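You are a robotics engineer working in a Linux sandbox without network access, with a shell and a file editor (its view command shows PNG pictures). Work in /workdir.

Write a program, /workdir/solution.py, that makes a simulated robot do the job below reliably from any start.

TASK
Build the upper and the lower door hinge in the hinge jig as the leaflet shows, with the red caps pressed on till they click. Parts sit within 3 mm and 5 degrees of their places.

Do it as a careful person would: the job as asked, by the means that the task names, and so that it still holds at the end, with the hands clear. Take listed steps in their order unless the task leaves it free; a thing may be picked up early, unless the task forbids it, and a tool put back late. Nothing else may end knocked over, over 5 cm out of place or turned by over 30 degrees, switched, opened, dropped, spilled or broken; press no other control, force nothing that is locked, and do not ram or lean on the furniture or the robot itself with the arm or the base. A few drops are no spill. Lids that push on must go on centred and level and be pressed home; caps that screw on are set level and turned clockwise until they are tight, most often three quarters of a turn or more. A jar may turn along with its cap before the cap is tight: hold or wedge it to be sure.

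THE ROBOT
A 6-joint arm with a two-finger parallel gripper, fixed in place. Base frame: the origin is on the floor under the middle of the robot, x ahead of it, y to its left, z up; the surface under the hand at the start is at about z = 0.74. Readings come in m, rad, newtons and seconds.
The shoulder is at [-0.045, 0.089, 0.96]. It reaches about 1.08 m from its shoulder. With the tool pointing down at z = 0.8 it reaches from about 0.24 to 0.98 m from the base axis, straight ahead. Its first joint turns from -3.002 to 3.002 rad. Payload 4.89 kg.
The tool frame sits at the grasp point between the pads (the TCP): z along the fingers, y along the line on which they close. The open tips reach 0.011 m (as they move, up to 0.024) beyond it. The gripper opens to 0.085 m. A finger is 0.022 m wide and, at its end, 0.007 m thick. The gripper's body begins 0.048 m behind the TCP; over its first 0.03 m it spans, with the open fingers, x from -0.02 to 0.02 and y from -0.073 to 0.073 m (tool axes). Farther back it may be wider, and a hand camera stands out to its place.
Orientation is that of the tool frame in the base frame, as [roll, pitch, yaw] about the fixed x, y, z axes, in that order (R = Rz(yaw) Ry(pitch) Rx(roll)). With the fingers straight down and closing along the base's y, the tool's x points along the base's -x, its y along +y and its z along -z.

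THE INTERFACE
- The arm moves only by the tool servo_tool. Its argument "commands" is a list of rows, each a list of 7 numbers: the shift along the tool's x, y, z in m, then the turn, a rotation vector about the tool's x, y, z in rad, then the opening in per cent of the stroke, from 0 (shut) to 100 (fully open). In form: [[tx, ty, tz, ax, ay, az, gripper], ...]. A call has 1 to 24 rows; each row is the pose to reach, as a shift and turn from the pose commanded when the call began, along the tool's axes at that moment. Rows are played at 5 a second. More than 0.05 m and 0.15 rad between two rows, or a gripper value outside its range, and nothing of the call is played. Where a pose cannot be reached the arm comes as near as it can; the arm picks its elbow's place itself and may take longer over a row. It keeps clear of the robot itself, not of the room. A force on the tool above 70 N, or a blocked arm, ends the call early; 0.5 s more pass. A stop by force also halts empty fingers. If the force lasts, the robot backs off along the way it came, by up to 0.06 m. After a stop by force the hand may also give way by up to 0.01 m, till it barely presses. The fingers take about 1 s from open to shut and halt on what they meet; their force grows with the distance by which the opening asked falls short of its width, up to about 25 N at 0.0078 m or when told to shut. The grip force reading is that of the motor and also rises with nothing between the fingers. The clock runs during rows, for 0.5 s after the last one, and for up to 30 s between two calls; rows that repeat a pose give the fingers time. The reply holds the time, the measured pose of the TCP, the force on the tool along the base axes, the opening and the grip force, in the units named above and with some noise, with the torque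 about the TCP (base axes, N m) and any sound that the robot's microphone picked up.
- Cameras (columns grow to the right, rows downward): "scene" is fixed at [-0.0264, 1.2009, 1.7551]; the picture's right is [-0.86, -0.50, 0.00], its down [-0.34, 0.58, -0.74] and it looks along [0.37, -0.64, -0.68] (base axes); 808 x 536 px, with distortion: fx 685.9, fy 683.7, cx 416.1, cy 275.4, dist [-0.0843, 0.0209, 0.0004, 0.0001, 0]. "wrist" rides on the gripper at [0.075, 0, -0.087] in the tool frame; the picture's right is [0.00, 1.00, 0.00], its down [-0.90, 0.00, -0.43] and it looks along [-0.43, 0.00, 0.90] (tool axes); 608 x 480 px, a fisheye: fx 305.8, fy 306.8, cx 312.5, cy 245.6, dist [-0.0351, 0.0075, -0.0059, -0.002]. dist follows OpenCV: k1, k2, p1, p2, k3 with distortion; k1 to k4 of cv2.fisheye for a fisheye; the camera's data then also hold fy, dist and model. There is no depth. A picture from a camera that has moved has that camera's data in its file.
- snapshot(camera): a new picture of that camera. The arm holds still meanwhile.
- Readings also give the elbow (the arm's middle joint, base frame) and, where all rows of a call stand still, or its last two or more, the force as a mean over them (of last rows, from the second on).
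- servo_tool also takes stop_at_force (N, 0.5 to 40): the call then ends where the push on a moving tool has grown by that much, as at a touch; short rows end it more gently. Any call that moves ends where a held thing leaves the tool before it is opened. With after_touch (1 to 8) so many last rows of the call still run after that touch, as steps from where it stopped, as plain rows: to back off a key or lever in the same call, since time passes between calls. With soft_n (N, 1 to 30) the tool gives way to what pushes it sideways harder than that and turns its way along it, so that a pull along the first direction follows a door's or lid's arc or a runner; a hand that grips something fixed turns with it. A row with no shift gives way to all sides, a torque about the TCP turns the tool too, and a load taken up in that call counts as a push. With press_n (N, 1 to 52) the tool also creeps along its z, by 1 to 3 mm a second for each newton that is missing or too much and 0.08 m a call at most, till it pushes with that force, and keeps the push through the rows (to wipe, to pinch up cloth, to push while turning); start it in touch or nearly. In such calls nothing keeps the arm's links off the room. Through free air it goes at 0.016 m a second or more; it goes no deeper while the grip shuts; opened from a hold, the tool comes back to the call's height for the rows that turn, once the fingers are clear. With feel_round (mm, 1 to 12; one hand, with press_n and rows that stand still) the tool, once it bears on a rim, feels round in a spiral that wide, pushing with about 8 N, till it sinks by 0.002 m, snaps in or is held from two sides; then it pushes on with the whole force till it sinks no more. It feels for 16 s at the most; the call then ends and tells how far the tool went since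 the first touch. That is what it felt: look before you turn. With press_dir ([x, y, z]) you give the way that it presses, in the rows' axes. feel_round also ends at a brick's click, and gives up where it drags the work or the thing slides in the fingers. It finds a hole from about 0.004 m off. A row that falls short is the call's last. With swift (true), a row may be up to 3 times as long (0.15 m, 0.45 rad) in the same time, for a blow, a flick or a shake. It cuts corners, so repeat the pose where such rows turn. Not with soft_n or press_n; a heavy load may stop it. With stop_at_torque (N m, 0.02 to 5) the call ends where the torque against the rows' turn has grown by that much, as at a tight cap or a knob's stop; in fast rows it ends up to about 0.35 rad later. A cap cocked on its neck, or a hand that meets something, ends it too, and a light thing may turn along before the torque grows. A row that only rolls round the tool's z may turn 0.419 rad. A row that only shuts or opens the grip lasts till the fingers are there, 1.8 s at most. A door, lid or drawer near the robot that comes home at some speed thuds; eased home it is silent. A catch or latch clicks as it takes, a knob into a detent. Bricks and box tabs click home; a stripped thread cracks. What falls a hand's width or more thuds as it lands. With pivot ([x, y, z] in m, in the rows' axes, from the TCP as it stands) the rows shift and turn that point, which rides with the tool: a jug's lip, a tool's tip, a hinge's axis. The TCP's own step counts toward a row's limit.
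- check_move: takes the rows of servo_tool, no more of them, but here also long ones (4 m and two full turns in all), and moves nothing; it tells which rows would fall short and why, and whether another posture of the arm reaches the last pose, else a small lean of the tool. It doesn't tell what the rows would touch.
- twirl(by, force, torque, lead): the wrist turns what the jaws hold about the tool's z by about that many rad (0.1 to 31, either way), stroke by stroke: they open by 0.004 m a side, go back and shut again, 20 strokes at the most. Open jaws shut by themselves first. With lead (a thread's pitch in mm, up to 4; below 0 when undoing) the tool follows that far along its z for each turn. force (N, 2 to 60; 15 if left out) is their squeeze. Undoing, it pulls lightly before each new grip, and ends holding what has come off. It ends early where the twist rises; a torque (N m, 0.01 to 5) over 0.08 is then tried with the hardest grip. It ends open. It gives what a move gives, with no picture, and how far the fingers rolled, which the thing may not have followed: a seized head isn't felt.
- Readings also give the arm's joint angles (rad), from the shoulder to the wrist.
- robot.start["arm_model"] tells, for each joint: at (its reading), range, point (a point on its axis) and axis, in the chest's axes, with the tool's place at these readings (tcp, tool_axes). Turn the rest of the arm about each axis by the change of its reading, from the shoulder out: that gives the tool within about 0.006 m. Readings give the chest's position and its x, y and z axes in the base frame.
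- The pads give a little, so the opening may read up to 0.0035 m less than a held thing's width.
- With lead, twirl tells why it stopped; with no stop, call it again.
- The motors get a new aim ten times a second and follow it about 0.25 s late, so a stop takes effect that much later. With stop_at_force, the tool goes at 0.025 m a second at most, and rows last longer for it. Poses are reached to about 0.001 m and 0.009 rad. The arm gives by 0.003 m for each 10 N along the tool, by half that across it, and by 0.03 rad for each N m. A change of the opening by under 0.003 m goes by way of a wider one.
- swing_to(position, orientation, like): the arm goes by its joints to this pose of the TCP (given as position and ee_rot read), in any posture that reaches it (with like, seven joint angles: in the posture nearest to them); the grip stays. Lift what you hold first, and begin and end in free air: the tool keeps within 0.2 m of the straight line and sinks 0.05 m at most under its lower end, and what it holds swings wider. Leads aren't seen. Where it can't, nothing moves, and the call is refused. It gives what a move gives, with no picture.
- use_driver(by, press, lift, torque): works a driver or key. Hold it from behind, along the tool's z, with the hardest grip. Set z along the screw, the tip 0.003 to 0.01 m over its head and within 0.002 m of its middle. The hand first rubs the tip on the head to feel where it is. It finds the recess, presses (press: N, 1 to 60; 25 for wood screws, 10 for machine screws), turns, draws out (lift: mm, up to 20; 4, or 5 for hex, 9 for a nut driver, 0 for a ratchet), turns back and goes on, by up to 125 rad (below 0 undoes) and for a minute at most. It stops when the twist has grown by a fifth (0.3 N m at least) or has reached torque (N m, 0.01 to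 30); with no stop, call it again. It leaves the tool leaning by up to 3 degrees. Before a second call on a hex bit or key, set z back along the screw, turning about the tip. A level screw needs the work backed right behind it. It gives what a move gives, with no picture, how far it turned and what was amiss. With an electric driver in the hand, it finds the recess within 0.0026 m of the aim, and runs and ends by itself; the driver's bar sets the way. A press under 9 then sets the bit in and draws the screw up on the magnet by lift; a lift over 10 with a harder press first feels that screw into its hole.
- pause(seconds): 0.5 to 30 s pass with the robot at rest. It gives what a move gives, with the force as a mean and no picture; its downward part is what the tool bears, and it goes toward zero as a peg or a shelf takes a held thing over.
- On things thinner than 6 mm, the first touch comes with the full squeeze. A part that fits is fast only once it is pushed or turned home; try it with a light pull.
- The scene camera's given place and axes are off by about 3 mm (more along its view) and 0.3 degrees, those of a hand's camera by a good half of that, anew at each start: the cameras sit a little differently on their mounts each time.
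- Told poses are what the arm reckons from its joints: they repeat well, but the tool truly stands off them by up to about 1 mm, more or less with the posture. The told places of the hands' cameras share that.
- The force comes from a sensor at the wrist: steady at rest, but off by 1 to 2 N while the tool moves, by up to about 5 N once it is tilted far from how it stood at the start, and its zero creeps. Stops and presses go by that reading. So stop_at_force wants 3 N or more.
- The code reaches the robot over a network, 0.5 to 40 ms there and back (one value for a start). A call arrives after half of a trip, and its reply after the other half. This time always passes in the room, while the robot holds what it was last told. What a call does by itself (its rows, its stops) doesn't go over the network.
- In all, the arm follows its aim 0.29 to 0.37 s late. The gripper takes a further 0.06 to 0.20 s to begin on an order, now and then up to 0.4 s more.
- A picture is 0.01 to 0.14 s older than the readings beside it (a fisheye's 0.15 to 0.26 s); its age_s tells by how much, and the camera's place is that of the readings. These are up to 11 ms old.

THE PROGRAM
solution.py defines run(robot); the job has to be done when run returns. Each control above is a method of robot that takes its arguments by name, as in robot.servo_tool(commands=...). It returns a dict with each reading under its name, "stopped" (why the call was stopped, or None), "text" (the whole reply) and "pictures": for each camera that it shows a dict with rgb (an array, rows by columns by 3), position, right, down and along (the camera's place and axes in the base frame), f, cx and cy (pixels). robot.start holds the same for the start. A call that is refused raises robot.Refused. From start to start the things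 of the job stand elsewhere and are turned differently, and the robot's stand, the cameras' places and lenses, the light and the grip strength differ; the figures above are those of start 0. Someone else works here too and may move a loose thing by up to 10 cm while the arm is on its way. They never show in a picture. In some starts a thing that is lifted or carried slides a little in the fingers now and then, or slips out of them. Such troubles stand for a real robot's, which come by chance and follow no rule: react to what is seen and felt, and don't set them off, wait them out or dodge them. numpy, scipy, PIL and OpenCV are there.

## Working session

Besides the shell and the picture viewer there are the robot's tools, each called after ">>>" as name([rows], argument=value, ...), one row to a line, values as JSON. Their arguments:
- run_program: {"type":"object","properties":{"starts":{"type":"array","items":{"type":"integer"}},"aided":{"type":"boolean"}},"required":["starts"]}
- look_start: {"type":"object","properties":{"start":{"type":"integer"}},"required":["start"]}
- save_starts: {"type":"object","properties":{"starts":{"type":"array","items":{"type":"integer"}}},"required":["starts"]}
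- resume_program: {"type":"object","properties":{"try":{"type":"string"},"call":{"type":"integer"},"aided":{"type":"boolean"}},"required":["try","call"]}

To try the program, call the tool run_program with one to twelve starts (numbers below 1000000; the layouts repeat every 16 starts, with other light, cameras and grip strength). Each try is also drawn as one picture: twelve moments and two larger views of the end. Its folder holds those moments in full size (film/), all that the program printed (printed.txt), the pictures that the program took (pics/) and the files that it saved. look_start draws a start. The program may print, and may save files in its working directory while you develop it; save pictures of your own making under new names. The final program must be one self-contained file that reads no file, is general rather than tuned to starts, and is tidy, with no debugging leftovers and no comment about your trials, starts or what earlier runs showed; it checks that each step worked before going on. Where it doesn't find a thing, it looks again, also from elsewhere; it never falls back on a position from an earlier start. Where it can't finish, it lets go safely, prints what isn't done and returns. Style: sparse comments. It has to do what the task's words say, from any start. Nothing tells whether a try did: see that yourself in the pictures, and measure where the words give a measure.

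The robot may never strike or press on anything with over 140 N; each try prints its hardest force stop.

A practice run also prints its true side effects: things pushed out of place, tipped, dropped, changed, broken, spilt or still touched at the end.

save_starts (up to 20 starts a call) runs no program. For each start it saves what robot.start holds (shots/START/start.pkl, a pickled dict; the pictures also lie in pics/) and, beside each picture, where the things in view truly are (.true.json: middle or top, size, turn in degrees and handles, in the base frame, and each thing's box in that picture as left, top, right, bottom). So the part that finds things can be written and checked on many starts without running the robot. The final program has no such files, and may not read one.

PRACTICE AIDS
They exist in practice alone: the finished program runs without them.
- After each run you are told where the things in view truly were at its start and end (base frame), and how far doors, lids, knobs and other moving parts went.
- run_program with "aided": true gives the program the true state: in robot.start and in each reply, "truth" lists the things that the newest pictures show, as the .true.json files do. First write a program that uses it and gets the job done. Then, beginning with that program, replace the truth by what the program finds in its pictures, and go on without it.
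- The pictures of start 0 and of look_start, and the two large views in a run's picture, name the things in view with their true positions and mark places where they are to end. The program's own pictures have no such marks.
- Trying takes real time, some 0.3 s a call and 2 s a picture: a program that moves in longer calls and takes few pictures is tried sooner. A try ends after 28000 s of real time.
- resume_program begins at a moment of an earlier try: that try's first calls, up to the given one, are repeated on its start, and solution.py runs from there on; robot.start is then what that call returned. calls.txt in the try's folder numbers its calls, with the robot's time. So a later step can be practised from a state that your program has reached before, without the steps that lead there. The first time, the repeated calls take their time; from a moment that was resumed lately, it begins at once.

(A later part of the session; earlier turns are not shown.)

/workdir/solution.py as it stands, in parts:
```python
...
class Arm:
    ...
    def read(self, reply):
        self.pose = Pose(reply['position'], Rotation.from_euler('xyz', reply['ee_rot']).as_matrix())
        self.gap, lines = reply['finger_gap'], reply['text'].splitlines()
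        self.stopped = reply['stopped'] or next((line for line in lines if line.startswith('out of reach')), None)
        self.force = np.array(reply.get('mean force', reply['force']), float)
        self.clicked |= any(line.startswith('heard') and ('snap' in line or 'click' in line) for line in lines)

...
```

```bash
cd /workdir/dev; cat /workdir/runs/027_start164/printed.txt | cut -c1-260 | head -60; python lg.py 027_start164 1 40 2>&1 | cut -c1-200
```

```text
[  4   530s] find_in_jig washer upper: None ERR [ 12.5  36.  -59.5] tilt 180 
[  4   530s] inspect perched False 
[  8   537s] look_round washer/0 (642.1,425.8,755.7) y-0.0 t0.0 q0.92 
[  8   537s] recover RECOVERED <2.4s>
[ 10   541s] seek washer/0 (641.9,426.0,755.6) y0.0 t0.0 q0.79 ERR [ 0.1 -0.   0.4] tilt 180 <3.1s>
[ 10   541s] plan_transfer NO PLAN <5.7s>
[ 10   541s] plan_shove [(641.9,431.0,781.8) y-75.0 t180.0, [1.8369702e-18 3.0000000e-02 0.0000000e+00], True] 
[ 20   571s] look_round washer/0 (642.8,449.6,741.7) y-0.0 t0.0 q0.92 <4.3s>
[ 20   571s] make_room True <4.6s>
[ 20   571s] work_on NOT YET <13.4s>
[ 23   584s] seek washer/0 (642.6,449.5,741.6) y0.0 t0.0 q0.74 ERR [ 0.4 -0.5  0.4] tilt 180 
[ 29   594s] take plan c0.58 w26 pick (642.6,449.5,764.5) y-90.0 t180.0 o40 jig (629.5,390.0,838.4) y-179.9 t179.9 gap 26.0 
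[ 31   598s] in hand [-0.2  0.   0.3] 0.2deg q1 ERR [-0.2  0.2  0.8] tilt 180
[ 33   602s] lower short -0.2 off [0.  0.1] f[ 0.2 -0.5  0.8] 
[ 36   605s] find_in_jig washer upper: [ 0.1 -0.2 -0.8] seated ERR [-0.5  0.   0.5] tilt 180 
[ 36   605s] work_on === DONE washer of the upper hinge <3.0s>
Traceback (most recent call last):
  File "solution.py", line 1986, in run
    builder.build()
    ~~~~~~~~~~~~~^^
  File "solution.py", line 1969, in build
    needed = [later.goal.kind for later in self.left_to_do()]
                                           ~~~~~~~~~~~~~~~^^
  File "solution.py", line 2097, in _todo1
    if b._n is not None and len(b.world.built)>b._n: raise SystemError('STEP DONE')
                                                     ^^^^^^^^^^^^^^^^^^^^^^^^^^^^^^
SystemError: STEP DONE

During handling of the above exception, another exception occurred:

Traceback (most recent call last):
  File "solution.py", line 2072, in run
    try: _run(_Spy(robot))
         ~~~~^^^^^^^^^^^^^
  File "solution.py", line 1990, in run
    left = ', '.join(step.name for step in builder.left_to_do()) if builder.steps else 'both hinges'
                                           ~~~~~~~~~~~~~~~~~~^^
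  File "solution.py", line 2097, in _todo1
    if b._n is not None and len(b.world.built)>b._n: raise SystemError('STEP DONE')
                                                     ^^^^^^^^^^^^^^^^^^^^^^^^^^^^^^
SystemError: STEP DONE

[ 36   605s] cpu 19 rss 187



                                                                                                                                                                                                                                                                    
1 t525 rows5  [674.5 339.  904.9] [ 179.9    0.4 -134.1] f [0.3, 0.4, 0.1] gap 85.3  
2 snap look_at | short bracket [645 390 780] y-90 t0; short leaf [630 375 802] y-180 t0; pin [630 390 791] y-72 t0; flanged bush [630 390 788] y-21 t0; flanged bush [630 390 806] y-90 t180
3 t530 rows20  [642.9 264.1 904.9] [179.7   0.   88.2] f [0.6, 0.6, 0.5] gap 85.3  
4 snap look_at | pin [630 255 791] y-177 t0; flanged bush [630 255 788] y68 t0; flanged bush [630 255 806] y-119 t180; long bracket [655 254 780] y-90 t0; long leaf [630 230 802] y-179 t0
5 t532 rows6  [646.9 386.1 901.4] [-1.797e+02 -1.000e-01  8.830e+01] f [0.5, -0.2, -0.1] gap 85.3  
6 snap look_at | short bracket [645 390 780] y-90 t0; short leaf [630 375 802] y-180 t0; pin [630 390 791] y-72 t0; flanged bush [630 390 788] y-21 t0; flanged bush [630 390 806] y-90 t180; nylon wash
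7 t537 rows19  [690.4 463.9 901.4] [-179.8   -0.2 -145.7] f [-0.4, 0.4, 0.4] gap 85.3  
8 snap look_at | nylon washer [642 426 756] y152 t180
9 t541 rows4  [657.1 519.4 856.3] [ 180.     0.3 -145.8] f [0.9, -0.3, 0.5] gap 85.3  
10 snap look_at | peg board [675 591 753] y-89 t0
11 t552 rows12  [642.3 430.6 831.7] [179.8   0.2 -75. ] f [0.1, 0.5, -0.2] gap 0.0  
12 t555 rows3 {'stop_at_force': 5} [641.8 430.9 786.7] [-1.798e+02  1.000e-01 -7.500e+01] f [0.0, 0.6, -0.2] gap 0.0  
13 t557 rows6 {'stop_at_force': 5} [641.8 430.8 781.4] [-1.798e+02  1.000e-01 -7.500e+01] f [0.2, 0.1, 0.7] gap 0.0 stopped in row 6: the force on the tool changed by 
14 t560 rows12 {'press_n': 4, 'stop_at_force': 15} [642.  460.9 773.5] [-1.798e+02  1.000e-01 -7.500e+01] f [-0.7, 0.2, 0.3] gap 0.0  
15 t562 rows6  [641.8 460.6 869. ] [-1.798e+02  1.000e-01 -7.500e+01] f [0.8, -0.4, -0.6] gap 0.0  
16 t563 rows3  [628.4 474.6 901.8] [-179.9    0.2  -75. ] f [0.7, 0.5, -0.1] gap 76.9  
17 snap look_at | nylon washer [643 449 742] y144 t180
18 t568 rows21  [617.8 414.3 901.6] [1.798e+02 1.000e-01 1.266e+02] f [0.7, 0.3, -0.2] gap 85.3  
19 t571 rows12  [610.7 387.6 901.8] [ 1.798e+02 -1.000e-01  5.100e+01] f [1.2, 0.0, -0.4] gap 85.3  
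20 snap look_at | short bracket [645 390 780] y-90 t0; short leaf [630 375 802] y-180 t0; pin [630 390 791] y-72 t0; flanged bush [630 390 788] y-21 t0; flanged bush [630 390 806] y-90 t180; nylon was
21 t581 rows21  [685.4 476.9 868.4] [-179.9   -0.3 -150.2] f [-0.4, -0.3, -0.5] gap 85.3  
22 t584 rows12  [711.4 514.5 842.1] [179.8  -0.3 -90. ] f [0.2, -0.2, -0.1] gap 85.3  
23 snap look_at | 
24 t587 rows5  [642.2 449.4 799.4] [ 1.80e+02  1.00e-01 -8.99e+01] f [0.8, 0.6, -0.2] gap 40.0  
25 snap take | short bracket [645 390 780] y-90 t0; short leaf [630 375 802] y-180 t0; pin [630 390 791] y-72 t0; flanged bush [630 390 788] y-21 t0; flanged bush [630 390 806] y-90 t180; nylon washer
26 t588 rows2  [642.9 449.3 791.2] [ 1.80e+02  1.00e-01 -8.99e+01] f [-0.5, -0.5, 0.2] gap 40.0  
27 t590 rows2 {'stop_at_force': 6} [642.7 449.3 764.6] [ 1.80e+02  1.00e-01 -8.99e+01] f [0.6, -0.2, 0.6] gap 40.0  
28 t592 rows3  [642.7 449.4 764.7] [ 1.80e+02  1.00e-01 -8.99e+01] f [0.3, -0.1, 0.7] gap 26.0  
29 t594 rows7  [642.6 449.3 870.1] [ 1.799e+02  1.000e-01 -8.990e+01] f [0.5, -0.2, -0.7] gap 26.0  
30 t598 rows16  [629.9 389.9 868.6] [-1.797e+02  1.000e-01 -1.799e+02] f [0.7, 0.1, 0.2] gap 26.0  
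31 snap measure_load | short bracket [645 390 780] y-90 t0; short leaf [630 375 802] y-180 t0; pin [630 390 791] y-72 t0; flanged bush [630 390 788] y-21 t0; flanged bush [630 390 806] y-90 t180; nylo
32 t599 rows2  [629.  389.8 856.4] [-1.797e+02  1.000e-01 -1.799e+02] f [0.2, 0.6, 0.8] gap 26.0  
33 t602 rows13 {'stop_at_force': 5} [629.1 390.1 838.6] [-1.797e+02  1.000e-01 -1.799e+02] f [0.2, -0.5, 0.8] gap 26.0 stopped in row 11: the force on the tool changed b 
34 t604 rows3  [629.1 390.1 838.6] [-1.797e+02  1.000e-01 -1.799e+02] f [0.0, -0.8, 0.6] gap 40.7  
35 t605 rows4  [629.2 389.9 867.8] [-1.797e+02  1.000e-01 -1.799e+02] f [0.4, -0.1, 0.3] gap 40.7  
36 snap work_on | short bracket [645 390 780] y-90 t0; short leaf [630 375 802] y-180 t0; pin [630 390 791] y-72 t0; flanged bush [630 390 788] y-21 t0; flanged bush [630 390 806] y-90 t180; nylon was
Traceback (most recent call last):
  File "/workdir/dev/lg.py", line 23, in <module>
    n,k,r=log[i-1]
          ~~~^^^^^
IndexError: list index out of range
```

>>> resume_program(try="025_start168", call=372, aided=true)

```text
start 168: the program ran to its end; ended at 813 s after 23 calls; force stops 0; side effects: none; picture: runs/028_start168/film.png
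truly, at the start (base frame, m): hinge pin middle [0.87, 0.143, 0.777], turned -175.0 degrees; short hinge bracket middle [0.871, -0.113, 0.76], turned -37.0 degrees; short hinge leaf middle [0.827, -0.226, 0.758], turned 176.0 degrees; flanged bush middle [0.757, 0.485, 0.748], turned -147.0 degrees; flanged bush middle [0.705, 0.309, 0.758], turned -90.0 degrees; nylon washer middle [0.77, 0.413, 0.761], turned -90.0 degrees; hinge pin middle [0.866, 0.245, 0.787], turned 16.0 degrees; long hinge bracket middle [0.808, -0.397, 0.76], turned -36.0 degrees; long hinge leaf middle [0.582, -0.388, 0.758], turned -24.0 degrees; flanged bush middle [0.559, 0.231, 0.748], turned 172.0 degrees; flanged bush middle [0.705, 0.257, 0.758], turned -90.0 degrees; nylon washer middle [0.77, 0.361, 0.761], turned -90.0 degrees; red locking cap middle [0.627, 0.235, 0.748], turned 99.0 degrees; red locking cap middle [0.609, 0.126, 0.748], turned 19.0 degrees; peg board middle [0.77, 0.335, 0.753], turned -90.0 degrees; blue tilt wedge middle [0.71, 0.637, 0.79], turned -90.0 degrees
truly, at the end (base frame, m): hinge pin middle [0.73, 0.005, 0.791], turned -9.0 degrees; short hinge bracket middle [0.745, 0.14, 0.78], turned -90.0 degrees; short hinge leaf middle [0.731, 0.125, 0.802], turned -180.0 degrees; nylon washer middle [0.73, 0.005, 0.816], turned 135.0 degrees; hinge pin middle [0.73, 0.14, 0.791], turned 16.0 degrees; long hinge bracket middle [0.756, 0.005, 0.78], turned -90.0 degrees; long hinge leaf middle [0.731, -0.02, 0.802], turned 179.0 degrees; flanged bush middle [0.73, 0.14, 0.806], turned -108.0 degrees; nylon washer middle [0.73, 0.14, 0.816], turned -106.0 degrees; red locking cap middle [0.627, 0.235, 0.748], turned 99.0 degrees; red locking cap middle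 [0.604, 0.147, 0.748], turned 28.0 degrees; leaflet middle [1.064, -0.011, 0.873], turned -90.0 degrees; peg board middle [0.77, 0.335, 0.753], turned -90.0 degrees
```

```bash
cd /workdir/dev; cp -r src /workdir/tmp/src_028; python build.py final; cd /workdir; python - <<'E'
import ast,re,collections
s=open('solution.py').read(); t=ast.parse(s)
names=collections.Counter(re.findall(r'[A-Za-z_]\w*',s))
defs=set()
for n in ast.walk(t):
    if isinstance(n,(ast.FunctionDef,ast.ClassDef)): defs.add(n.name)
    if isinstance(n,ast.Name) and isinstance(n.ctx,ast.Store): defs.add(n.id)
    if isinstance(n,ast.Attribute) and isinstance(n.ctx,ast.Store): defs.add(n.attr)
    if isinstance(n,ast.arg): defs.add(n.arg)
print([d for d in defs if names[d]<2])
print(len(s.splitlines()), max(map(len,s.splitlines())))
print(re.findall(r'open\(|pickle|truth|/workdir|start ?\d+',s))
E
cat dev/src/a_shapes.py | head -150
```

```text
['__matmul__', '__call__', 'run']
1993 151
[]
"""Builds the two door hinges in the hinge jig, in the order of the leaflet."""
import contextlib
import copy
import functools
import itertools

import cv2
import numpy as np
from scipy.spatial.transform import Rotation

MM = 0.001
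X, Y, Z = np.eye(3)
BENCH = 0.74
CORNERS = np.array(list(itertools.product((0, 1), repeat=3)), float)


class Pose:
    def __init__(self, p=(0, 0, 0), R=None):
        self.p = np.array(p, float)
        self.R = np.eye(3) if R is None else np.array(R, float)

    def __matmul__(self, other):
        return Pose(self.p + self.R @ other.p, self.R @ other.R)

    def __call__(self, points):
        return np.asarray(points, float) @ self.R.T + self.p

    def inv(self):
        return Pose(-self.R.T @ self.p, self.R.T)

    def moved(self, shift):
        return Pose(self.p + shift, self.R)

    def raised(self, height):
        return self.moved(Z * height)

    def turned(self, rotvec, about):
        R = turn(rotvec)
        return Pose(about + R @ (self.p - about), R @ self.R)

    @property
    def yaw(self):
        return np.arctan2(self.R[1, 0], self.R[0, 0])


def turn(rotvec):
    return Rotation.from_rotvec(rotvec).as_matrix()


def rotvec(R):
    return Rotation.from_matrix(R).as_rotvec()


def flat(x, y, z, yaw):
    return Pose((x, y, z), turn(Z * yaw))


def wrap(angle):
    return (angle + np.pi) % (2 * np.pi) - np.pi


def norm(v):
    return np.linalg.norm(v, axis=-1)


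def ramp(value, low, high):
    return np.clip((value - low) / (high - low), 0, 1)


# ---------------------------------------------------------------- shapes (sizes in mm)

class Box:
    def __init__(self, x0, x1, y0, y1, z0, z1):
        self.lo = np.array([min(x0, x1), min(y0, y1), z0]) * MM
        self.hi = np.array([max(x0, x1), max(y0, y1), z1]) * MM
        self.hull = self.lo + CORNERS * (self.hi - self.lo)

    def distance(self, P):
        d = np.maximum(self.lo - P, P - self.hi)
        return norm(np.maximum(d, 0)) + np.minimum(d.max(-1), 0)

    def hides(self, P, D, slack):
        a, b = (self.lo + slack - P) / D, (self.hi - slack - P) / D
        thick = (self.hi - self.lo).min() > 2 * slack
        return thick & (np.maximum(np.minimum(a, b).max(1), 0) < np.minimum(np.maximum(a, b).min(1), 1))

    def edges(self, step):
        for i in range(3):
            j, k = (i + 1) % 3, (i + 2) % 3
            n = int((self.hi[i] - self.lo[i]) / step)
            for a, b in itertools.product((0, 1), repeat=2):
                t = np.zeros((n, 3))
                t[:, i], t[:, j], t[:, k] = np.arange(1, n + 1) / (n + 1), a, b
                sides = np.eye(3)[[j, k]] * [[2 * a - 1], [2 * b - 1]]
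                yield self.lo + t * (self.hi - self.lo), np.tile(sides[0], (n, 1)), np.tile(sides[1], (n, 1))

    def outline(self, eye, step):
        return ()


class Tube:
    def __init__(self, bore, radius, z0, z1, x=0, y=0):
        self.bore, self.radius, self.z0, self.z1 = bore * MM, radius * MM, z0 * MM, z1 * MM
        self.centre = np.array([x, y, 0]) * MM
        rim = self.centre + self.spokes(24) * self.radius
        self.hull = np.vstack([rim + Z * self.z0, rim + Z * self.z1])

    @staticmethod
    def spokes(n):
        a = np.arange(n) * 2 * np.pi / n
        return np.stack([np.cos(a), np.sin(a), 0 * a], 1)

    def distance(self, P):
        r = norm(P[..., :2] - self.centre[:2])
        across = np.maximum(r - self.radius, self.bore - r) if self.bore else r - self.radius
        along = np.maximum(self.z0 - P[..., 2], P[..., 2] - self.z1)
        return np.hypot(np.maximum(across, 0), np.maximum(along, 0)) + np.minimum(np.maximum(across, along), 0)

    def hides(self, P, D, slack):
        t0, t1 = (self.z0 + slack - P[:, 2]) / D[:, 2], (self.z1 - slack - P[:, 2]) / D[:, 2]
        q = P[:, :2] - self.centre[:2]
        a, b, c = (D[:, :2] ** 2).sum(1), (q * D[:, :2]).sum(1), (q * q).sum(1)
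        root = np.sqrt(np.maximum(b * b - a * (c - (self.radius - slack) ** 2), 0))
        lo = np.maximum(np.maximum(np.minimum(t0, t1), (-b - root) / a), 0)
        hi = np.minimum(np.minimum(np.maximum(t0, t1), (-b + root) / a), 1)
        widest = np.maximum((a * lo + 2 * b) * lo, (a * hi + 2 * b) * hi) + c
        return (lo < hi) & ((self.bore == 0) | (widest > (self.bore + slack) ** 2))

    def edges(self, step):
        for r, side in ((self.bore, -1), (self.radius, 1)):
            n = int(2 * np.pi * r / step)
            if n:
                out = self.spokes(n)
                for z, up in ((self.z0, -1), (self.z1, 1)):
                    yield self.centre + out * r + Z * z, out * side, np.tile(Z * up, (n, 1))

    def outline(self, eye, step):
        q = (eye - self.centre)[:2]
        n = int((self.z1 - self.z0) / step)
        if norm(q) > 1.5 * self.radius and self.z1 - self.z0 > 4.5 * MM:
            z = self.z0 + np.arange(1, n + 1) / (n + 1) * (self.z1 - self.z0)
            for side in (-1, 1):
                a = np.arctan2(q[1], q[0]) + side * np.arccos(self.radius / norm(q))
                out = np.array([np.cos(a), np.sin(a), 0])
                yield self.centre + out * self.radius + np.outer(z, Z), np.tile(out, (n, 1))


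class Shape:
    def __init__(self, *solids, step=1.0):
        self.solids, self.step = solids, step * MM
```

```bash
cd /workdir/dev; cat src/f_parts.py
```

```text
# ---------------------------------------------------------------- the loose parts

# A way of resting is named by the direction of the part's own that points down.
UPRIGHT, INVERTED, ON_RIM = (0, 0, -1), (0, 0, 1), (1, 0, 0.12)
ROUND = ('pin', 'bush', 'washer', 'cap')
WORK_AREA = ((-475, 650), (-338, 460))
SIGHT = 0.48
ROOM = Shape(Box(-2000, 655, 465, 600, -14, 1500), Box(655, 800, -900, 600, -14, 1500),
             Box(-690, -478, -68, 158, -14, 40), Box(-2000, -550, -68, 158, -14, 105), Box(-2000, -690, -340, 465, -14, 280),
             step=400)


@functools.lru_cache(None)
def lie(kind, rest):
    """The pose of a part that rests on a table, with its middle over the origin."""
    down, shape = np.array(rest) / norm(np.array(rest)), SHAPES[kind]
    axis = np.cross(down, -Z) if abs(down[2]) < 1 else Y
    R = turn(axis / norm(axis) * np.arccos(-down[2]))
    return Pose(-(R @ shape.middle) * (1, 1, 0) - Z * (shape.hull @ R[2]).min(), R)


def flat_rests(kind):
    if kind in ROUND:
        return [UPRIGHT] + {'pin': [(1, 0, 0.091)], 'bush': [INVERTED, (1, 0, 0.417), ON_RIM], 'washer': [],
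                            'cap': [INVERTED, (1, 0, 0)]}[kind]
    eye, _, plate = SHAPES[kind].solids
    side, top = (plate.hi[0] - eye.radius) / (plate.lo[1] + 3 * MM), (plate.hi[2] - eye.z1) / (plate.lo[1] + eye.radius)
    return [UPRIGHT, (0, -top, 1), (0, 1, 0), (1, -side, 0), (-1, -side, 0)]


def leaning_rests(kind):
    """Ways of resting that are spread over all the ways in which a part may lean on something."""
    for tilt in np.radians(np.arange(1, 95 if kind == 'washer' else 180, 17.8)):
        for x, y, _ in Tube.spokes(1 if kind in ROUND else int(18 * np.sin(tilt)) + 1) * np.sin(tilt):
            yield x, y, -np.cos(tilt)


RESTS = {kind: flat_rests(kind) for kind in SHAPES}


class Part:
    """Outline tells how well a part's edges and silhouette were seen, quality adds its colours; doubt grows with distance."""

    def __init__(self, kind, rest, pose, quality=1.0, doubt=0.0):
        self.kind, self.rest, self.pose, self.shape = kind, rest, pose, SHAPES[kind]
        self.outline, self.quality, self.doubt = quality, quality, doubt
        self.middle = pose(self.shape.middle)
        self.leans = rest not in RESTS[kind]
        self.fallen = rest != UPRIGHT and (kind, rest) != ('bush', INVERTED)
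        self.spins = kind in ROUND and rest in (UPRIGHT, INVERTED)

    @property
    def bottom(self):
        return self.pose(self.shape.hull)[:, 2].min()

    @property
    def top(self):
        return self.pose(self.shape.hull)[:, 2].max()

    def at(self, pose):
        return Part(self.kind, self.rest, pose, self.quality, self.doubt)

    def set_on(self, height):
        return self.at(self.pose.raised(height - self.bottom))


def laid(kind, rest, place):
    return Part(kind, rest, place @ lie(kind, rest))


def leaning(kind, pose):
    if kind in ROUND:
        pose = pose @ flat(0, 0, 0, np.arctan2(-pose.R[2, 1], -pose.R[2, 0]))
    return Part(kind, tuple(-pose.R[2]), pose)


class World:
    """What is known of the bench: the fixtures, the loose parts, the parts in the jig and the kinds that have gone astray."""

    def __init__(self, jig):
        self.jig, self.board, self.leaflet = jig, None, None
        self.loose, self.built, self.astray = [], [], set()
        self.views, self.shunned = [], []

    @property
    def bench(self):
        return self.jig.p[2] - JIG_THICKNESS

    @property
    def front(self):
        """The tool's yaw when it faces the jig from the front."""
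        return self.jig.yaw + np.pi / 2

    def off_jig(self, point):
        return PLATE.distance(self.jig.inv()(point) * (1, 1, 0) - Z * MM)

    def camouflages(self, part):
        """Hinge halves and lying pins are nearly the grey of the jig's plate, so only their edges show well on it."""
        grey = part.kind not in ROUND or part.kind == 'pin' and abs(part.pose.R[2, 2]) < 0.25
        return grey and bool(self.astray) and self.off_jig(part.middle) < 0.015

    def floor(self, point):
        if self.board is not None and BOARD.distance(self.board.inv()(point) * (1, 1, 0) + Z * MM) < 0:
            return self.bench + BOARD_TOP
        return self.jig.p[2] if self.off_jig(point) < 0 else self.bench

    def heights(self, point):
        """The heights at which a part may rest about here."""
        return {self.floor(point + d) for d in Tube.spokes(4) * 0.008}

    def peg_seats(self):
        """The parts that the board's pegs may hold."""
        seats = [('bush', INVERTED, peg, BOARD_TOP) for peg in BUSH_PEGS] + [('washer', UPRIGHT, peg, WASHER_SEAT) for peg in WASHER_PEGS]
        return [laid(kind, rest, self.board @ flat(x * MM, y * MM, height, 0))
                for kind, rest, (x, y), height in seats if self.board is not None]

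    def firm_things(self):
        things = [(JIG, self.jig)] + [(part.shape, part.pose) for part in self.built]
        return things + ([] if self.board is None else [(BOARD, self.board)])

    def screens(self, point):
        """What may stand between a camera and a point."""
        things = [(part.shape, part.pose) for part in self.built] + ([(FITTINGS, self.jig)] if self.off_jig(point) < 0.05 else [])
        return things + ([] if self.leaflet is None else [(LEAFLET_SHEET, self.leaflet @ LEAFLET_SLOPE)])

    def has_room_for(self, part):
        points = part.pose(part.shape.points[::3])
        if self.board is not None and part.shape.distance((part.pose.inv() @ self.board)(PEG_AXES)).min() < 0.002:
            return False
        return part.bottom > self.bench - 0.003 and all(shape.distance(pose.inv()(points)).min() > -0.003 for shape, pose in self.firm_things())

    def witnesses(self, view, spot):
        """Up to two other views that show a spot from other sides."""
        chosen, screens = [view], self.screens(spot) + [(ROOM, self.jig)]
        for other in sorted(self.views, key=lambda other: norm(other.pose.p - spot)):
            ways = [(v.pose.p - spot) / norm(v.pose.p - spot) for v in chosen + [other]]
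            if (len(chosen) < 3 and norm(other.pose.p - spot) < SIGHT and max(way @ ways[-1] for way in ways[:-1]) < 0.96
                    and other.within(other.project(spot + Tube.spokes(4) * 0.01)).all()
                    and not any(shape.hides(pose.inv()(spot[None]), pose.inv()(other.pose.p))[0] for shape, pose in screens)):
                chosen.append(other)
        return chosen[1:]

    def free_area(self, view):
        """The pixels in which to look for loose parts. The jig counts once something has gone astray."""
        area = view.rectangle(self.jig, *WORK_AREA, -14)
        fixtures = [(LABELS if self.astray else JIG, self.jig)] + [(part.shape, part.pose) for part in self.built]
        if self.leaflet is not None:
            fixtures += [(LEAFLET_SHEET, self.leaflet @ LEAFLET_SLOPE), (LEAFLET_FOOT, self.leaflet)]
        return area & view.open & ~grow(sum(view.silhouette(*fixture) for fixture in fixtures) > 0, 2)

    def figure(self, view):
        """How unlike the bench, the board or the jig each pixel is."""
        if view.figure is not None:
            return view.figure
        figure = np.maximum(ramp(np.hypot(view.red, view.blue), 0.07, 0.15), ramp(abs(view.light + 0.1), 0.45, 0.75))
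        slabs = [(PLATE, self.jig, (0.09, 0.09, 0.55))] + [(BOARD, self.board, (0.13, 0.16, 0.45))] * (self.board is not None)
        for slab, pose, scales in slabs:
            top, foot = (view.rectangle(pose, *np.array([slab.low, slab.high]).T[:2] / MM, end[2] / MM) for end in (slab.high, slab.low))
            inner = ~grow(~top, 2) & view.open
            if inner.sum() > 100:
                maps = np.dstack([view.red, view.blue, view.light])
                usual = np.median(maps[inner], 0)
                in_shade = (*WOOD, usual[2]) if slab is BOARD else usual
                off = (maps - np.clip(maps, np.minimum(usual, in_shade), np.maximum(usual, in_shade))) / scales
                off[view.burnt & (off[..., 0] < 0), 0] = 0
                brighter = 2 * np.maximum(off[..., 2], 0) * (slab is PLATE)
                off[..., 2] = np.maximum(abs(off[..., 2]), brighter)
                rim = np.minimum(figure, ramp(np.hypot(norm(off[..., :2]), brighter), 1, 1.6))
                figure = np.where(inner, ramp(norm(off), 0.7, 1.3), np.where(grow(top | foot, 3), rim, figure))
        yellow = grow(view.silhouette(FITTINGS, self.jig), 3) * ramp(view.red - view.blue, 0.2, 0.4) * ramp(view.red, 0.9, 0.8)
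        view.figure = np.float32(figure * (1 - yellow))
        return view.figure


# The ranges of a part's redness, blueness, shadows and highlights, as logarithms relative to the bench.
FINISHES = {'pin': ((0.08, 0.38), (-0.18, 0.18), (-0.7, 0.2), (-0.2, 0.9)),
            'bush': ((0.22, 0.68), (-1.0, -0.05), (-1.3, 0.1), (-0.3, 0.95)),
            'washer': ((0.08, 0.3), (-0.05, 0.2), (-0.3, 0.6), (0.3, 0.9)),
            'cap': ((0.85, 1.5), (-0.3, 0.15), (-1.9, -0.3), (-0.85, 0.1)),
            'bracket': ((0.08, 0.25), (-0.03, 0.18), (-2.2, -0.65), (-1.1, 0.27)),
            'leaf': ((0.06, 0.22), (0.02, 0.2), (-0.75, 0.2), (-0.1, 0.98))}
STRICT, LENIENT, BY_HUE = (0.15, 0.15, 0.4, 0.2), (0.255, 0.255, 0.68, 0.34), (0.2, 0.1, np.inf, np.inf)


def finish_match(view, kind, pixels, slack):
    """How well the colours of the pixels suit the kind of part, from 0 to 1."""
    if not view.red[pixels].size:
        return 0.0
    values = np.r_[np.percentile(view.red[pixels], 70), np.percentile(view.blue[pixels], 30), np.percentile(view.light[pixels], (15, 85))]
    low, high = np.array(FINISHES[kind.split()[-1]]).T
    return 1 - ramp(norm((values - np.clip(values, low, high)) / slack), 0, 1)


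def colour_support(view, part, slack=STRICT):
    inside = cv2.erode(view.silhouette(part.shape, part.pose), np.ones((2, 2))) > 0
    return finish_match(view, part.kind, inside & view.open, slack)


def region_support(view, world, part):
    """How well the part's silhouette stands out from what it lies on."""
    inside, figure = view.silhouette(part.shape, part.pose) > 0, world.figure(view)
    ring = grow(inside, 4) & ~grow(inside, 1) & view.open
    inside &= view.open
    return figure[inside].mean() - 0.6 * figure[ring].mean() if inside.any() and ring.any() else 0.0


def settle_on_edges(views, world, part, freedom=1.0):
    """The part fitted to the edges in the views, and rated."""
    tilt = 0.15 if part.leans else 0.002 if part.rest == UPRIGHT or part.spins else 0.05
    lift = 0.004 if part.leans and len(views) > 1 else 0.4 * MM
    spread = np.array([0.004, 0.004, lift, tilt, tilt, 1e-4 if part.spins else 0.1]) * freedom ** 3
    distance = min(norm(view.pose.p - part.middle) for view in views)
    reaches = np.maximum(np.array([3, 2, 1.4, 1]) * freedom * views[0].focal[0] * MM / distance, 2)
    pose, share, seen = refine(views, part.shape, part.pose, spread, reaches, world.screens(part.middle))
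    part = leaning(part.kind, pose) if part.leans else part.at(pose)
    colour, region = np.mean([(colour_support(view, part), region_support(view, world, part)) for view in views], 0)
    if world.camouflages(part):
        region = max(region, share - 0.05)
    weight = 0.5 if part.kind == 'pin' and part.fallen else 0.65
    part.doubt, part.outline = distance / max(seen, 0.1) ** 2, (weight * share + (1 - weight) * region) * min(1, 0.6 + seen / 2)
    part.quality = part.outline * (0.35 + 0.65 * colour)
    return part


def settle_in_depth(view, witnesses, world, part):
    """A leaning part at the place along its line of sight that other views bear out."""
    part = settle_on_edges([view], world, settle_on_edges([view], world, part, 1.4))
    way = (view.pose.p - part.middle) / (view.pose.p - part.middle)[2]
    trials = [settle_on_edges([view] + witnesses, world, part.at(part.pose.moved(way * height)))
              for height in np.arange(-0.012, 0.035, 0.008) if part.quality > 0.4]
    return max(trials, key=lambda trial: trial.quality * world.has_room_for(trial), default=part)


def evidence(part, world, witnesses):
    """What speaks for one reading of a blob. Other views count, but little where the part may since have been moved."""
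    backing = [max(settle_on_edges([view], world, part, 0.4).quality, part.quality - 0.4) for view in witnesses]
    odds = np.mean([part.quality, np.mean(backing or part.quality)]) - 0.33 - 0.05 * (part.fallen + part.leans)
    return odds * part.shape.radius ** 0.7


def guesses(view, world, patch, pixels, ways):
    """The likeliest pose for a blob of pixels as each kind of part in each way of resting."""
    centre, limit = np.mean(pixels[::-1], 1), max(np.ptp(pixels, axis=1)) / 2 * patch.zoom + 6
    for (kind, rest), height in itertools.product(ways, world.heights(view.on_plane(centre, world.bench + 0.015)[0])):
        part = laid(kind, rest, Pose(Z * height))
        middle, yaw = centre, 0
        for swings, reach in ((np.arange(0, 360, 20 if kind in ('bush', 'cap') else 12), limit), ((0, -4, 4), 8), ((0, -1.5, 1.5), 4)):
            x, y, _ = view.on_plane(middle, part.middle[2])[0]
            trials = [(*patch.slide(part.shape, flat(x, y, 0, angle) @ part.pose, reach), angle)
                      for angle in ([0] if part.spins else yaw + np.radians(swings))]
            score, shift, yaw = max(trials, key=lambda trial: trial[0])
            middle = middle + shift
        x, y, _ = view.on_plane(middle, part.middle[2])[0]
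        part = Part(kind, rest, flat(x, y, 0, yaw) @ part.pose, score * (1 + finish_match(view, kind, pixels, LENIENT)) / 2)
        if score > 0.15 and (part.leans or height in world.heights(part.middle)):
            yield part


def collide(a, b):
    return min(p.shape.distance(p.pose.inv()(q.middle)) for p, q in ((a, b), (b, a))) < 6 * MM


def find_parts(view, world, near=None, within=np.inf):
    """The loose parts that a view shows, or those within a distance of a point."""
    known, figure = world.free_area(view), world.figure(view)
    left = cv2.morphologyEx(np.uint8((figure > 0.5) & known), cv2.MORPH_CLOSE, np.ones((2, 2)))
    left = cv2.morphologyEx(left, cv2.MORPH_OPEN, cv2.getStructuringElement(cv2.MORPH_ELLIPSE, (5, 5)))
    if world.astray:
        left[grow(view.silhouette(LABELS, world.jig), 2) & grow(left, 10) & (figure > 0.5) & view.open] = 1
    found = []

    def fitted(part, witnesses=()):
        if part.leans:
            part = settle_in_depth(view, witnesses, world, part)
        else:
            part = settle_on_edges([view], world, part, 0.5 if part.kind == 'pin' and part.fallen else 1)
        inside = (view.silhouette(part.shape, part.pose) > 0) & view.open
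        faint = part.kind == 'pin' and not part.fallen or world.camouflages(part)
        fresh = ramp(left[inside].sum() / max(inside.sum(), 1), 0, 0.28 if faint else 0.55)
        part.quality *= fresh * (world.has_room_for(part) and not any(collide(part, other) for other in found))
        return part

    def accept(part):
        found.append(part)
        inside = view.silhouette(part.shape, part.pose) > 0
        left[grow(inside, 3)], known[inside] = 0, False

    def wanted(spots, sizes):
        return (norm(spots - view.pose.p) < SIGHT) & (near is None or norm((spots - near)[..., :2]) < within + sizes)

    for seat in world.peg_seats():
        part = settle_on_edges([view], world, seat) if wanted(seat.middle, 0.01) else None
        if part and part.quality > 0.42 + 25 * norm(part.middle - seat.middle):
            accept(part)
    while True:
        _, labels, stats, centres = cv2.connectedComponentsWithStats(left)
        spots = view.on_plane(np.nan_to_num(centres), world.bench + 0.015)
        scales = view.focal[0] / norm(spots - view.pose.p)
        areas = stats[:, 4] / scales ** 2
        areas = areas * (np.arange(len(areas)) > 0) * wanted(spots, np.sqrt(areas) / 2)
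        k = np.argmax(areas)
        if areas[k] < 70 * MM ** 2:
            return found
        pixels, witnesses = np.nonzero(labels == k), world.witnesses(view, spots[k])
        radius = min(max(stats[k, 2:4]) / 2 + 0.06 * scales[k], 260)
        patch = Patch(view, centres[k], radius, min(1, 800 / scales[k]), figure, known)
        kinds = [kind for kind in (world.astray if world.off_jig(spots[k]) < 0 else SHAPES)
                 if finish_match(view, kind, pixels, LENIENT) and (kind in ROUND or areas[k] > 400 * MM ** 2)]
        guess = functools.partial(guesses, view, world, patch, pixels)
        rounds = [guess([(kind, rest) for kind in kinds for rest in RESTS[kind] if Part(kind, rest, ORIGIN).fallen == fallen])
                  for fallen in (False, True)]
        if witnesses and scales[k] > 950:
            rounds += [[old for old in world.loose if old.leans and norm(old.middle - spots[k]) < 0.05]]
            rounds += [guess([(kind, rest) for rest in leaning_rests(kind)]) for kind in kinds if kind in world.astray]
        options = []
        for later, guessed in enumerate(rounds):
            parts = [fitted(part, witnesses) for part in sorted(guessed, key=lambda part: -part.quality)[:5]]
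            options += [(evidence(part, world, witnesses), part) for part in parts
                        if part.quality > (0.58 if part.fallen and part.kind != 'pin' else 0.52)]
            _, best = max(options, key=lambda option: option[0], default=(0, None))
            covered = grow(view.silhouette(best.shape, best.pose), 3)[pixels].mean() if best else 0
            plain = later and best and (best.leans or not best.fallen and best.kind not in world.astray)
            if areas[k] < 180 * MM ** 2 or covered > 0.6 and best.quality > (0.6 if plain else 0.72):
                break
        if covered:
            accept(best)
        else:
            left[pixels] = 0
```

>>> run_program(starts=[176,177,178,179,180,181,182,183])

```text
start 176: the program ran to its end; ended at 490 s after 272 calls; force stops 0; side effects: none; picture: runs/029_start176/film.png
truly, at the start (base frame, m): hinge pin middle [0.499, 0.728, 0.777], turned -43.0 degrees; short hinge bracket middle [0.581, -0.184, 0.76], turned 66.0 degrees; short hinge leaf middle [0.447, 0.091, 0.758], turned -147.0 degrees; flanged bush middle [0.4, 0.445, 0.748], turned 130.0 degrees; flanged bush middle [0.575, 0.523, 0.758], turned -92.0 degrees; nylon washer middle [0.643, 0.625, 0.761], turned -92.0 degrees; hinge pin middle [0.355, 0.508, 0.777], turned -76.0 degrees; long hinge bracket middle [0.645, -0.048, 0.76], turned -31.0 degrees; long hinge leaf middle [0.347, -0.055, 0.758], turned 30.0 degrees; flanged bush middle [0.482, 0.608, 0.748], turned 30.0 degrees; flanged bush middle [0.573, 0.471, 0.758], turned -92.0 degrees; nylon washer middle [0.641, 0.573, 0.761], turned -92.0 degrees; red locking cap middle [0.37, 0.357, 0.748], turned -172.0 degrees; red locking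 cap middle [0.483, 0.406, 0.748], turned -97.0 degrees; peg board middle [0.64, 0.547, 0.753], turned -92.0 degrees; leaflet middle [0.816, 0.197, 0.873], turned -90.0 degrees
truly, at the end (base frame, m): short hinge bracket middle [0.595, 0.34, 0.78], turned -91.0 degrees; short hinge leaf middle [0.581, 0.325, 0.802], turned 180.0 degrees; nylon washer middle [0.58, 0.205, 0.816], turned -102.0 degrees; long hinge bracket middle [0.605, 0.205, 0.78], turned -90.0 degrees; long hinge leaf middle [0.58, 0.18, 0.802], turned -180.0 degrees; nylon washer middle [0.58, 0.34, 0.816], turned -72.0 degrees; red locking cap middle [0.58, 0.205, 0.827], turned 157.0 degrees; red locking cap middle [0.58, 0.34, 0.827], turned -112.0 degrees; leaflet middle [0.816, 0.197, 0.873], turned -90.0 degrees; peg board middle [0.64, 0.547, 0.753], turned -92.0 degrees
The leaf of the lower hinge needs another go: it slipped from the fingers.
Both hinges are built.

start 177: the program ran to its end; ended at 490 s after 264 calls; force stops 0; side effects: none; picture: runs/029_start177/film.png
truly, at the start (base frame, m): hinge pin middle [0.611, -0.406, 0.777], turned 45.0 degrees; short hinge bracket middle [0.174, -1.015, 0.76], turned -2.0 degrees; short hinge leaf middle [0.143, -0.593, 0.758], turned 139.0 degrees; flanged bush middle [0.346, -0.38, 0.748], turned -24.0 degrees; flanged bush middle [0.434, -0.492, 0.758], turned -135.0 degrees; nylon washer middle [0.554, -0.465, 0.761], turned -135.0 degrees; hinge pin middle [0.501, -0.703, 0.777], turned -67.0 degrees; long hinge bracket middle [-0.057, -0.938, 0.76], turned 24.0 degrees; long hinge leaf middle [0.055, -0.801, 0.758], turned 2.0 degrees; flanged bush middle [0.411, -0.804, 0.748], turned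 96.0 degrees; flanged bush middle [0.397, -0.529, 0.758], turned -135.0 degrees; nylon washer middle [0.517, -0.501, 0.761], turned -135.0 degrees; red locking cap middle [0.694, -0.571, 0.748], turned 129.0 degrees; red locking cap middle [0.5, -0.312, 0.748], turned -18.0 degrees
truly, at the end (base frame, m): short hinge bracket middle [0.343, -0.64, 0.78], turned -135.0 degrees; short hinge leaf middle [0.321, -0.64, 0.802], turned 135.0 degrees; nylon washer middle [0.237, -0.725, 0.816], turned -165.0 degrees; long hinge bracket middle [0.254, -0.742, 0.78], turned -136.0 degrees; long hinge leaf middle [0.219, -0.743, 0.802], turned 135.0 degrees; nylon washer middle [0.332, -0.629, 0.816], turned -150.0 degrees; red locking cap middle [0.332, -0.63, 0.827], turned 99.0 degrees; red locking cap middle [0.237, -0.724, 0.827], turned -48.0 degrees; leaflet middle [0.496, -0.933, 0.873], turned -130.0 degrees; peg board middle [0.499, -0.52, 0.753], turned -135.0 degrees
The bracket of the upper hinge needs another go: it slipped from the fingers.
Both hinges are built.

start 178: the program ran to its end; ended at 472 s after 249 calls; force stops 0; side effects: none; picture: runs/029_start178/film.png
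truly, at the start (base frame, m): hinge pin middle [0.346, 0.694, 0.777], turned 82.0 degrees; short hinge bracket middle [0.729, 0.366, 0.76], turned 76.0 degrees; short hinge leaf middle [0.46, 0.053, 0.758], turned -38.0 degrees; flanged bush middle [0.691, 0.451, 0.748], turned 44.0 degrees; flanged bush middle [0.555, 0.559, 0.758], turned -90.0 degrees; nylon washer middle [0.62, 0.663, 0.761], turned -90.0 degrees; hinge pin middle [0.761, 0.489, 0.777], turned -22.0 degrees; long hinge bracket middle [0.679, 0.028, 0.76], turned 172.0 degrees; long hinge leaf middle [0.731, 0.132, 0.758], turned -165.0 degrees; flanged bush middle [0.649, 0.758, 0.748], turned -91.0 degrees; flanged bush middle [0.555, 0.507, 0.758], turned -90.0 degrees; nylon washer middle [0.62, 0.611, 0.761], turned -90.0 degrees; red locking cap middle [0.441, 0.47, 0.748], turned 12.0 degrees; red locking cap middle [0.692, 0.689, 0.758], turned -171.0 degrees
truly, at the end (base frame, m): short hinge bracket middle [0.595, 0.39, 0.78], turned -90.0 degrees; short hinge leaf middle [0.58, 0.375, 0.802], turned -179.0 degrees; nylon washer middle [0.58, 0.255, 0.816], turned -60.0 degrees; long hinge bracket middle [0.605, 0.255, 0.78], turned -90.0 degrees; long hinge leaf middle [0.581, 0.23, 0.802], turned 180.0 degrees; nylon washer middle [0.58, 0.39, 0.816], turned -60.0 degrees; red locking cap middle [0.58, 0.39, 0.827], turned -3.0 degrees; red locking cap middle [0.58, 0.255, 0.827], turned 159.0 degrees; peg board middle [0.62, 0.585, 0.753], turned -90.0 degrees; leaflet middle [0.917, 0.364, 0.873], turned -92.0 degrees
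Both hinges are built.

start 179: the program ran to its end; ended at 473 s after 251 calls; force stops 0; side effects: none; picture: runs/029_start179/film.png
truly, at the start (base frame, m): hinge pin middle [0.5, 0.38, 0.777], turned -154.0 degrees; short hinge bracket middle [0.618, -0.089, 0.76], turned -97.0 degrees; short hinge leaf middle [0.476, 0.15, 0.758], turned -164.0 degrees; flanged bush middle [0.501, 0.241, 0.748], turned -35.0 degrees; flanged bush middle [0.617, 0.426, 0.758], turned -85.0 degrees; nylon washer middle [0.673, 0.535, 0.761], turned -85.0 degrees; hinge pin middle [0.736, 0.305, 0.748], turned 9.0 degrees; long hinge bracket middle [0.722, -0.183, 0.76], turned -15.0 degrees; long hinge leaf middle [0.49, -0.122, 0.758], turned 57.0 degrees; flanged bush middle [0.552, 0.073, 0.748], turned 76.0 degrees; flanged bush middle [0.621, 0.375, 0.758], turned -85.0 degrees; nylon washer middle [0.677, 0.483, 0.761], turned -85.0 degrees; red locking cap middle [0.953, 0.378, 0.748], turned 94.0 degrees; red locking cap middle [0.773, 0.21, 0.748], turned -157.0 degrees
truly, at the end (base frame, m): short hinge bracket middle [0.645, 0.24, 0.78], turned -90.0 degrees; short hinge leaf middle [0.63, 0.225, 0.802], turned -180.0 degrees; flanged bush middle [0.63, 0.24, 0.806], turned -92.0 degrees; nylon washer middle [0.63, 0.105, 0.816], turned -120.0 degrees; long hinge bracket middle [0.655, 0.105, 0.78], turned -89.0 degrees; long hinge leaf middle [0.631, 0.08, 0.802], turned -180.0 degrees; flanged bush middle [0.63, 0.105, 0.806], turned -108.0 degrees; nylon washer middle [0.63, 0.24, 0.816], turned -106.0 degrees; red locking cap middle [0.63, 0.105, 0.827], turned 109.0 degrees; red locking cap middle [0.63, 0.24, 0.827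], turned -156.0 degrees; leaflet middle [0.927, 0.093, 0.873], turned -82.0 degrees; peg board middle [0.679, 0.457, 0.753], turned -85.0 degrees
Both hinges are built.

start 180: the program ran to its end; ended at 510 s after 270 calls; force stops 0; side effects: none; picture: runs/029_start180/film.png
truly, at the start (base frame, m): hinge pin middle [0.541, 0.422, 0.777], turned 46.0 degrees; short hinge bracket middle [0.543, 0.017, 0.76], turned 103.0 degrees; short hinge leaf middle [0.772, 0.302, 0.758], turned 48.0 degrees; flanged bush middle [0.602, 0.698, 0.758], turned 143.0 degrees; flanged bush middle [0.611, 0.564, 0.758], turned -89.0 degrees; nylon washer middle [0.675, 0.669, 0.761], turned -89.0 degrees; hinge pin middle [0.673, 0.749, 0.777], turned -57.0 degrees; long hinge bracket middle [0.55, -0.117, 0.76], turned 95.0 degrees; long hinge leaf middle [0.471, 0.278, 0.758], turned -38.0 degrees; flanged bush middle [0.473, 0.511, 0.748], turned 21.0 degrees; flanged bush middle [0.611, 0.513, 0.758], turned -89.0 degrees; nylon washer middle [0.675, 0.617, 0.761], turned -89.0 degrees; red locking cap middle [0.75, 0.623, 0.758], turned 109.0 degrees; red locking cap middle [0.515, 0.582, 0.748], turned -49.0 degrees
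truly, at the end (base frame, m): short hinge bracket middle [0.645, 0.39, 0.78], turned -90.0 degrees; short hinge leaf middle [0.63, 0.375, 0.802], turned -180.0 degrees; nylon washer middle [0.63, 0.255, 0.816], turned -105.0 degrees; long hinge bracket middle [0.655, 0.255, 0.78], turned -90.0 degrees; long hinge leaf middle [0.63, 0.23, 0.802], turned -179.0 degrees; nylon washer middle [0.63, 0.39, 0.816], turned -90.0 degrees; red locking cap middle [0.63, 0.255, 0.827], turned 94.0 degrees; red locking cap middle [0.63, 0.39, 0.827], turned -64.0 degrees; leaflet middle [0.946, 0.242, 0.873], turned -97.0 degrees; peg board middle [0.675, 0.591, 0.753], turned -89.0 degrees
The leaf of the lower hinge needs another go: it slipped from the fingers.
Both hinges are built.

start 181: the program ran to its end; ended at 455 s after 252 calls; force stops 0; side effects: none; picture: runs/029_start181/film.png
truly, at the start (base frame, m): hinge pin middle [0.691, 0.589, 0.787], turned -37.0 degrees; short hinge bracket middle [0.717, 0.129, 0.76], turned -104.0 degrees; short hinge leaf middle [0.506, 0.022, 0.758], turned 15.0 degrees; flanged bush middle [0.67, 0.476, 0.758], turned 150.0 degrees; flanged bush middle [0.542, 0.537, 0.758], turned -82.0 degrees; nylon washer middle [0.592, 0.649, 0.761], turned -82.0 degrees; hinge pin middle [0.79, 0.46, 0.777], turned -129.0 degrees; long hinge bracket middle [0.645, -0.024, 0.76], turned 176.0 degrees; long hinge leaf middle [0.521, -0.116, 0.758], turned -79.0 degrees; flanged bush middle [0.371, 0.603, 0.748], turned 24.0 degrees; flanged bush middle [0.55, 0.485, 0.758], turned -82.0 degrees; nylon washer middle [0.599, 0.598, 0.761], turned -82.0 degrees; red locking cap middle [0.806, 0.655, 0.748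], turned 87.0 degrees; red locking cap middle [0.708, 0.365, 0.748], turned -70.0 degrees; leaflet middle [0.893, 0.21, 0.873], turned -89.0 degrees
truly, at the end (base frame, m): short hinge bracket middle [0.595, 0.39, 0.78], turned -91.0 degrees; short hinge leaf middle [0.581, 0.375, 0.802], turned 180.0 degrees; nylon washer middle [0.58, 0.255, 0.816], turned -120.0 degrees; long hinge bracket middle [0.605, 0.255, 0.78], turned -91.0 degrees; long hinge leaf middle [0.58, 0.23, 0.802], turned 180.0 degrees; nylon washer middle [0.58, 0.39, 0.816], turned -149.0 degrees; red locking cap middle [0.58, 0.255, 0.827], turned 57.0 degrees; red locking cap middle [0.58, 0.39, 0.827], turned -70.0 degrees; peg board middle [0.603, 0.572, 0.753], turned -82.0 degrees; leaflet middle [0.893, 0.21, 0.873], turned -89.0 degrees
Both hinges are built.

start 182: the program ran to its end; ended at 471 s after 261 calls; force stops 0; side effects: none; picture: runs/029_start182/film.png
truly, at the start (base frame, m): hinge pin middle [0.48, 0.508, 0.787], turned 152.0 degrees; short hinge bracket middle [0.782, -0.167, 0.76], turned -101.0 degrees; short hinge leaf middle [0.472, 0.018, 0.758], turned 105.0 degrees; flanged bush middle [0.631, 0.587, 0.748], turned -164.0 degrees; flanged bush middle [0.493, 0.391, 0.758], turned -91.0 degrees; nylon washer middle [0.56, 0.493, 0.761], turned -91.0 degrees; hinge pin middle [0.607, 0.458, 0.787], turned 22.0 degrees; long hinge bracket middle [0.61, -0.069, 0.76], turned 14.0 degrees; long hinge leaf middle [0.531, -0.251, 0.758], turned 13.0 degrees; flanged bush middle [0.626, 0.512, 0.758], turned -101.0 degrees; flanged bush middle [0.492, 0.339, 0.758], turned -91.0 degrees; nylon washer middle [0.559, 0.441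, 0.761], turned -91.0 degrees; red locking cap middle [0.722, 0.086, 0.748], turned 71.0 degrees; red locking cap middle [0.818, 0.486, 0.748], turned -88.0 degrees; leaflet middle [0.887, 0.176, 0.873], turned -85.0 degrees; peg board middle [0.558, 0.415, 0.753], turned -91.0 degrees
truly, at the end (base frame, m): short hinge bracket middle [0.595, 0.24, 0.78], turned -90.0 degrees; short hinge leaf middle [0.58, 0.225, 0.802], turned -180.0 degrees; nylon washer middle [0.58, 0.105, 0.816], turned -121.0 degrees; long hinge bracket middle [0.605, 0.105, 0.78], turned -90.0 degrees; long hinge leaf middle [0.58, 0.08, 0.802], turned -180.0 degrees; nylon washer middle [0.58, 0.24, 0.816], turned -60.0 degrees; red locking cap middle [0.58, 0.105, 0.827], turned 72.0 degrees; red locking cap middle [0.58, 0.24, 0.827], turned -103.0 degrees; leaflet middle [0.887, 0.176, 0.873], turned -85.0 degrees; peg board middle [0.558, 0.415, 0.753], turned -91.0 degrees
The bracket of the upper hinge needs another go: it is no longer where it was.
Both hinges are built.

start 183: the program ran to its end; ended at 455 s after 251 calls; force stops 0; side effects: none; picture: runs/029_start183/film.png
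truly, at the start (base frame, m): hinge pin middle [0.706, 0.501, 0.787], turned 47.0 degrees; short hinge bracket middle [0.374, -0.114, 0.76], turned 99.0 degrees; short hinge leaf middle [0.363, 0.066, 0.758], turned -89.0 degrees; flanged bush middle [0.426, 0.307, 0.748], turned -75.0 degrees; flanged bush middle [0.555, 0.409, 0.758], turned -90.0 degrees; nylon washer middle [0.62, 0.513, 0.761], turned -90.0 degrees; hinge pin middle [0.738, 0.087, 0.777], turned 67.0 degrees; long hinge bracket middle [0.57, -0.183, 0.76], turned 117.0 degrees; long hinge leaf middle [0.525, -0.283, 0.758], turned 72.0 degrees; flanged bush middle [0.753, 0.313, 0.748], turned 126.0 degrees; flanged bush middle [0.555, 0.357, 0.758], turned -90.0 degrees; nylon washer middle [0.62, 0.461, 0.761], turned -90.0 degrees; red locking cap middle [0.798, 0.559, 0.748], turned 51.0 degrees; red locking cap middle [0.451, 0.388, 0.748], turned -110.0 degrees; peg board middle [0.62, 0.435, 0.753], turned -90.0 degrees; leaflet middle [0.902, 0.173, 0.873], turned -96.0 degrees
truly, at the end (base frame, m): short hinge bracket middle [0.595, 0.24, 0.78], turned -90.0 degrees; short hinge leaf middle [0.58, 0.225, 0.802], turned -180.0 degrees; nylon washer middle [0.58, 0.105, 0.816], turned -44.0 degrees; long hinge bracket middle [0.605, 0.105, 0.78], turned -90.0 degrees; long hinge leaf middle [0.58, 0.08, 0.802], turned -180.0 degrees; nylon washer middle [0.58, 0.24, 0.816], turned -105.0 degrees; red locking cap middle [0.58, 0.105, 0.827], turned 21.0 degrees; red locking cap middle [0.579, 0.24, 0.827], turned -124.0 degrees; leaflet middle [0.902, 0.173, 0.873], turned -96.0 degrees; peg board middle [0.62, 0.435, 0.753], turned -90.0 degrees
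Both hinges are built.
```

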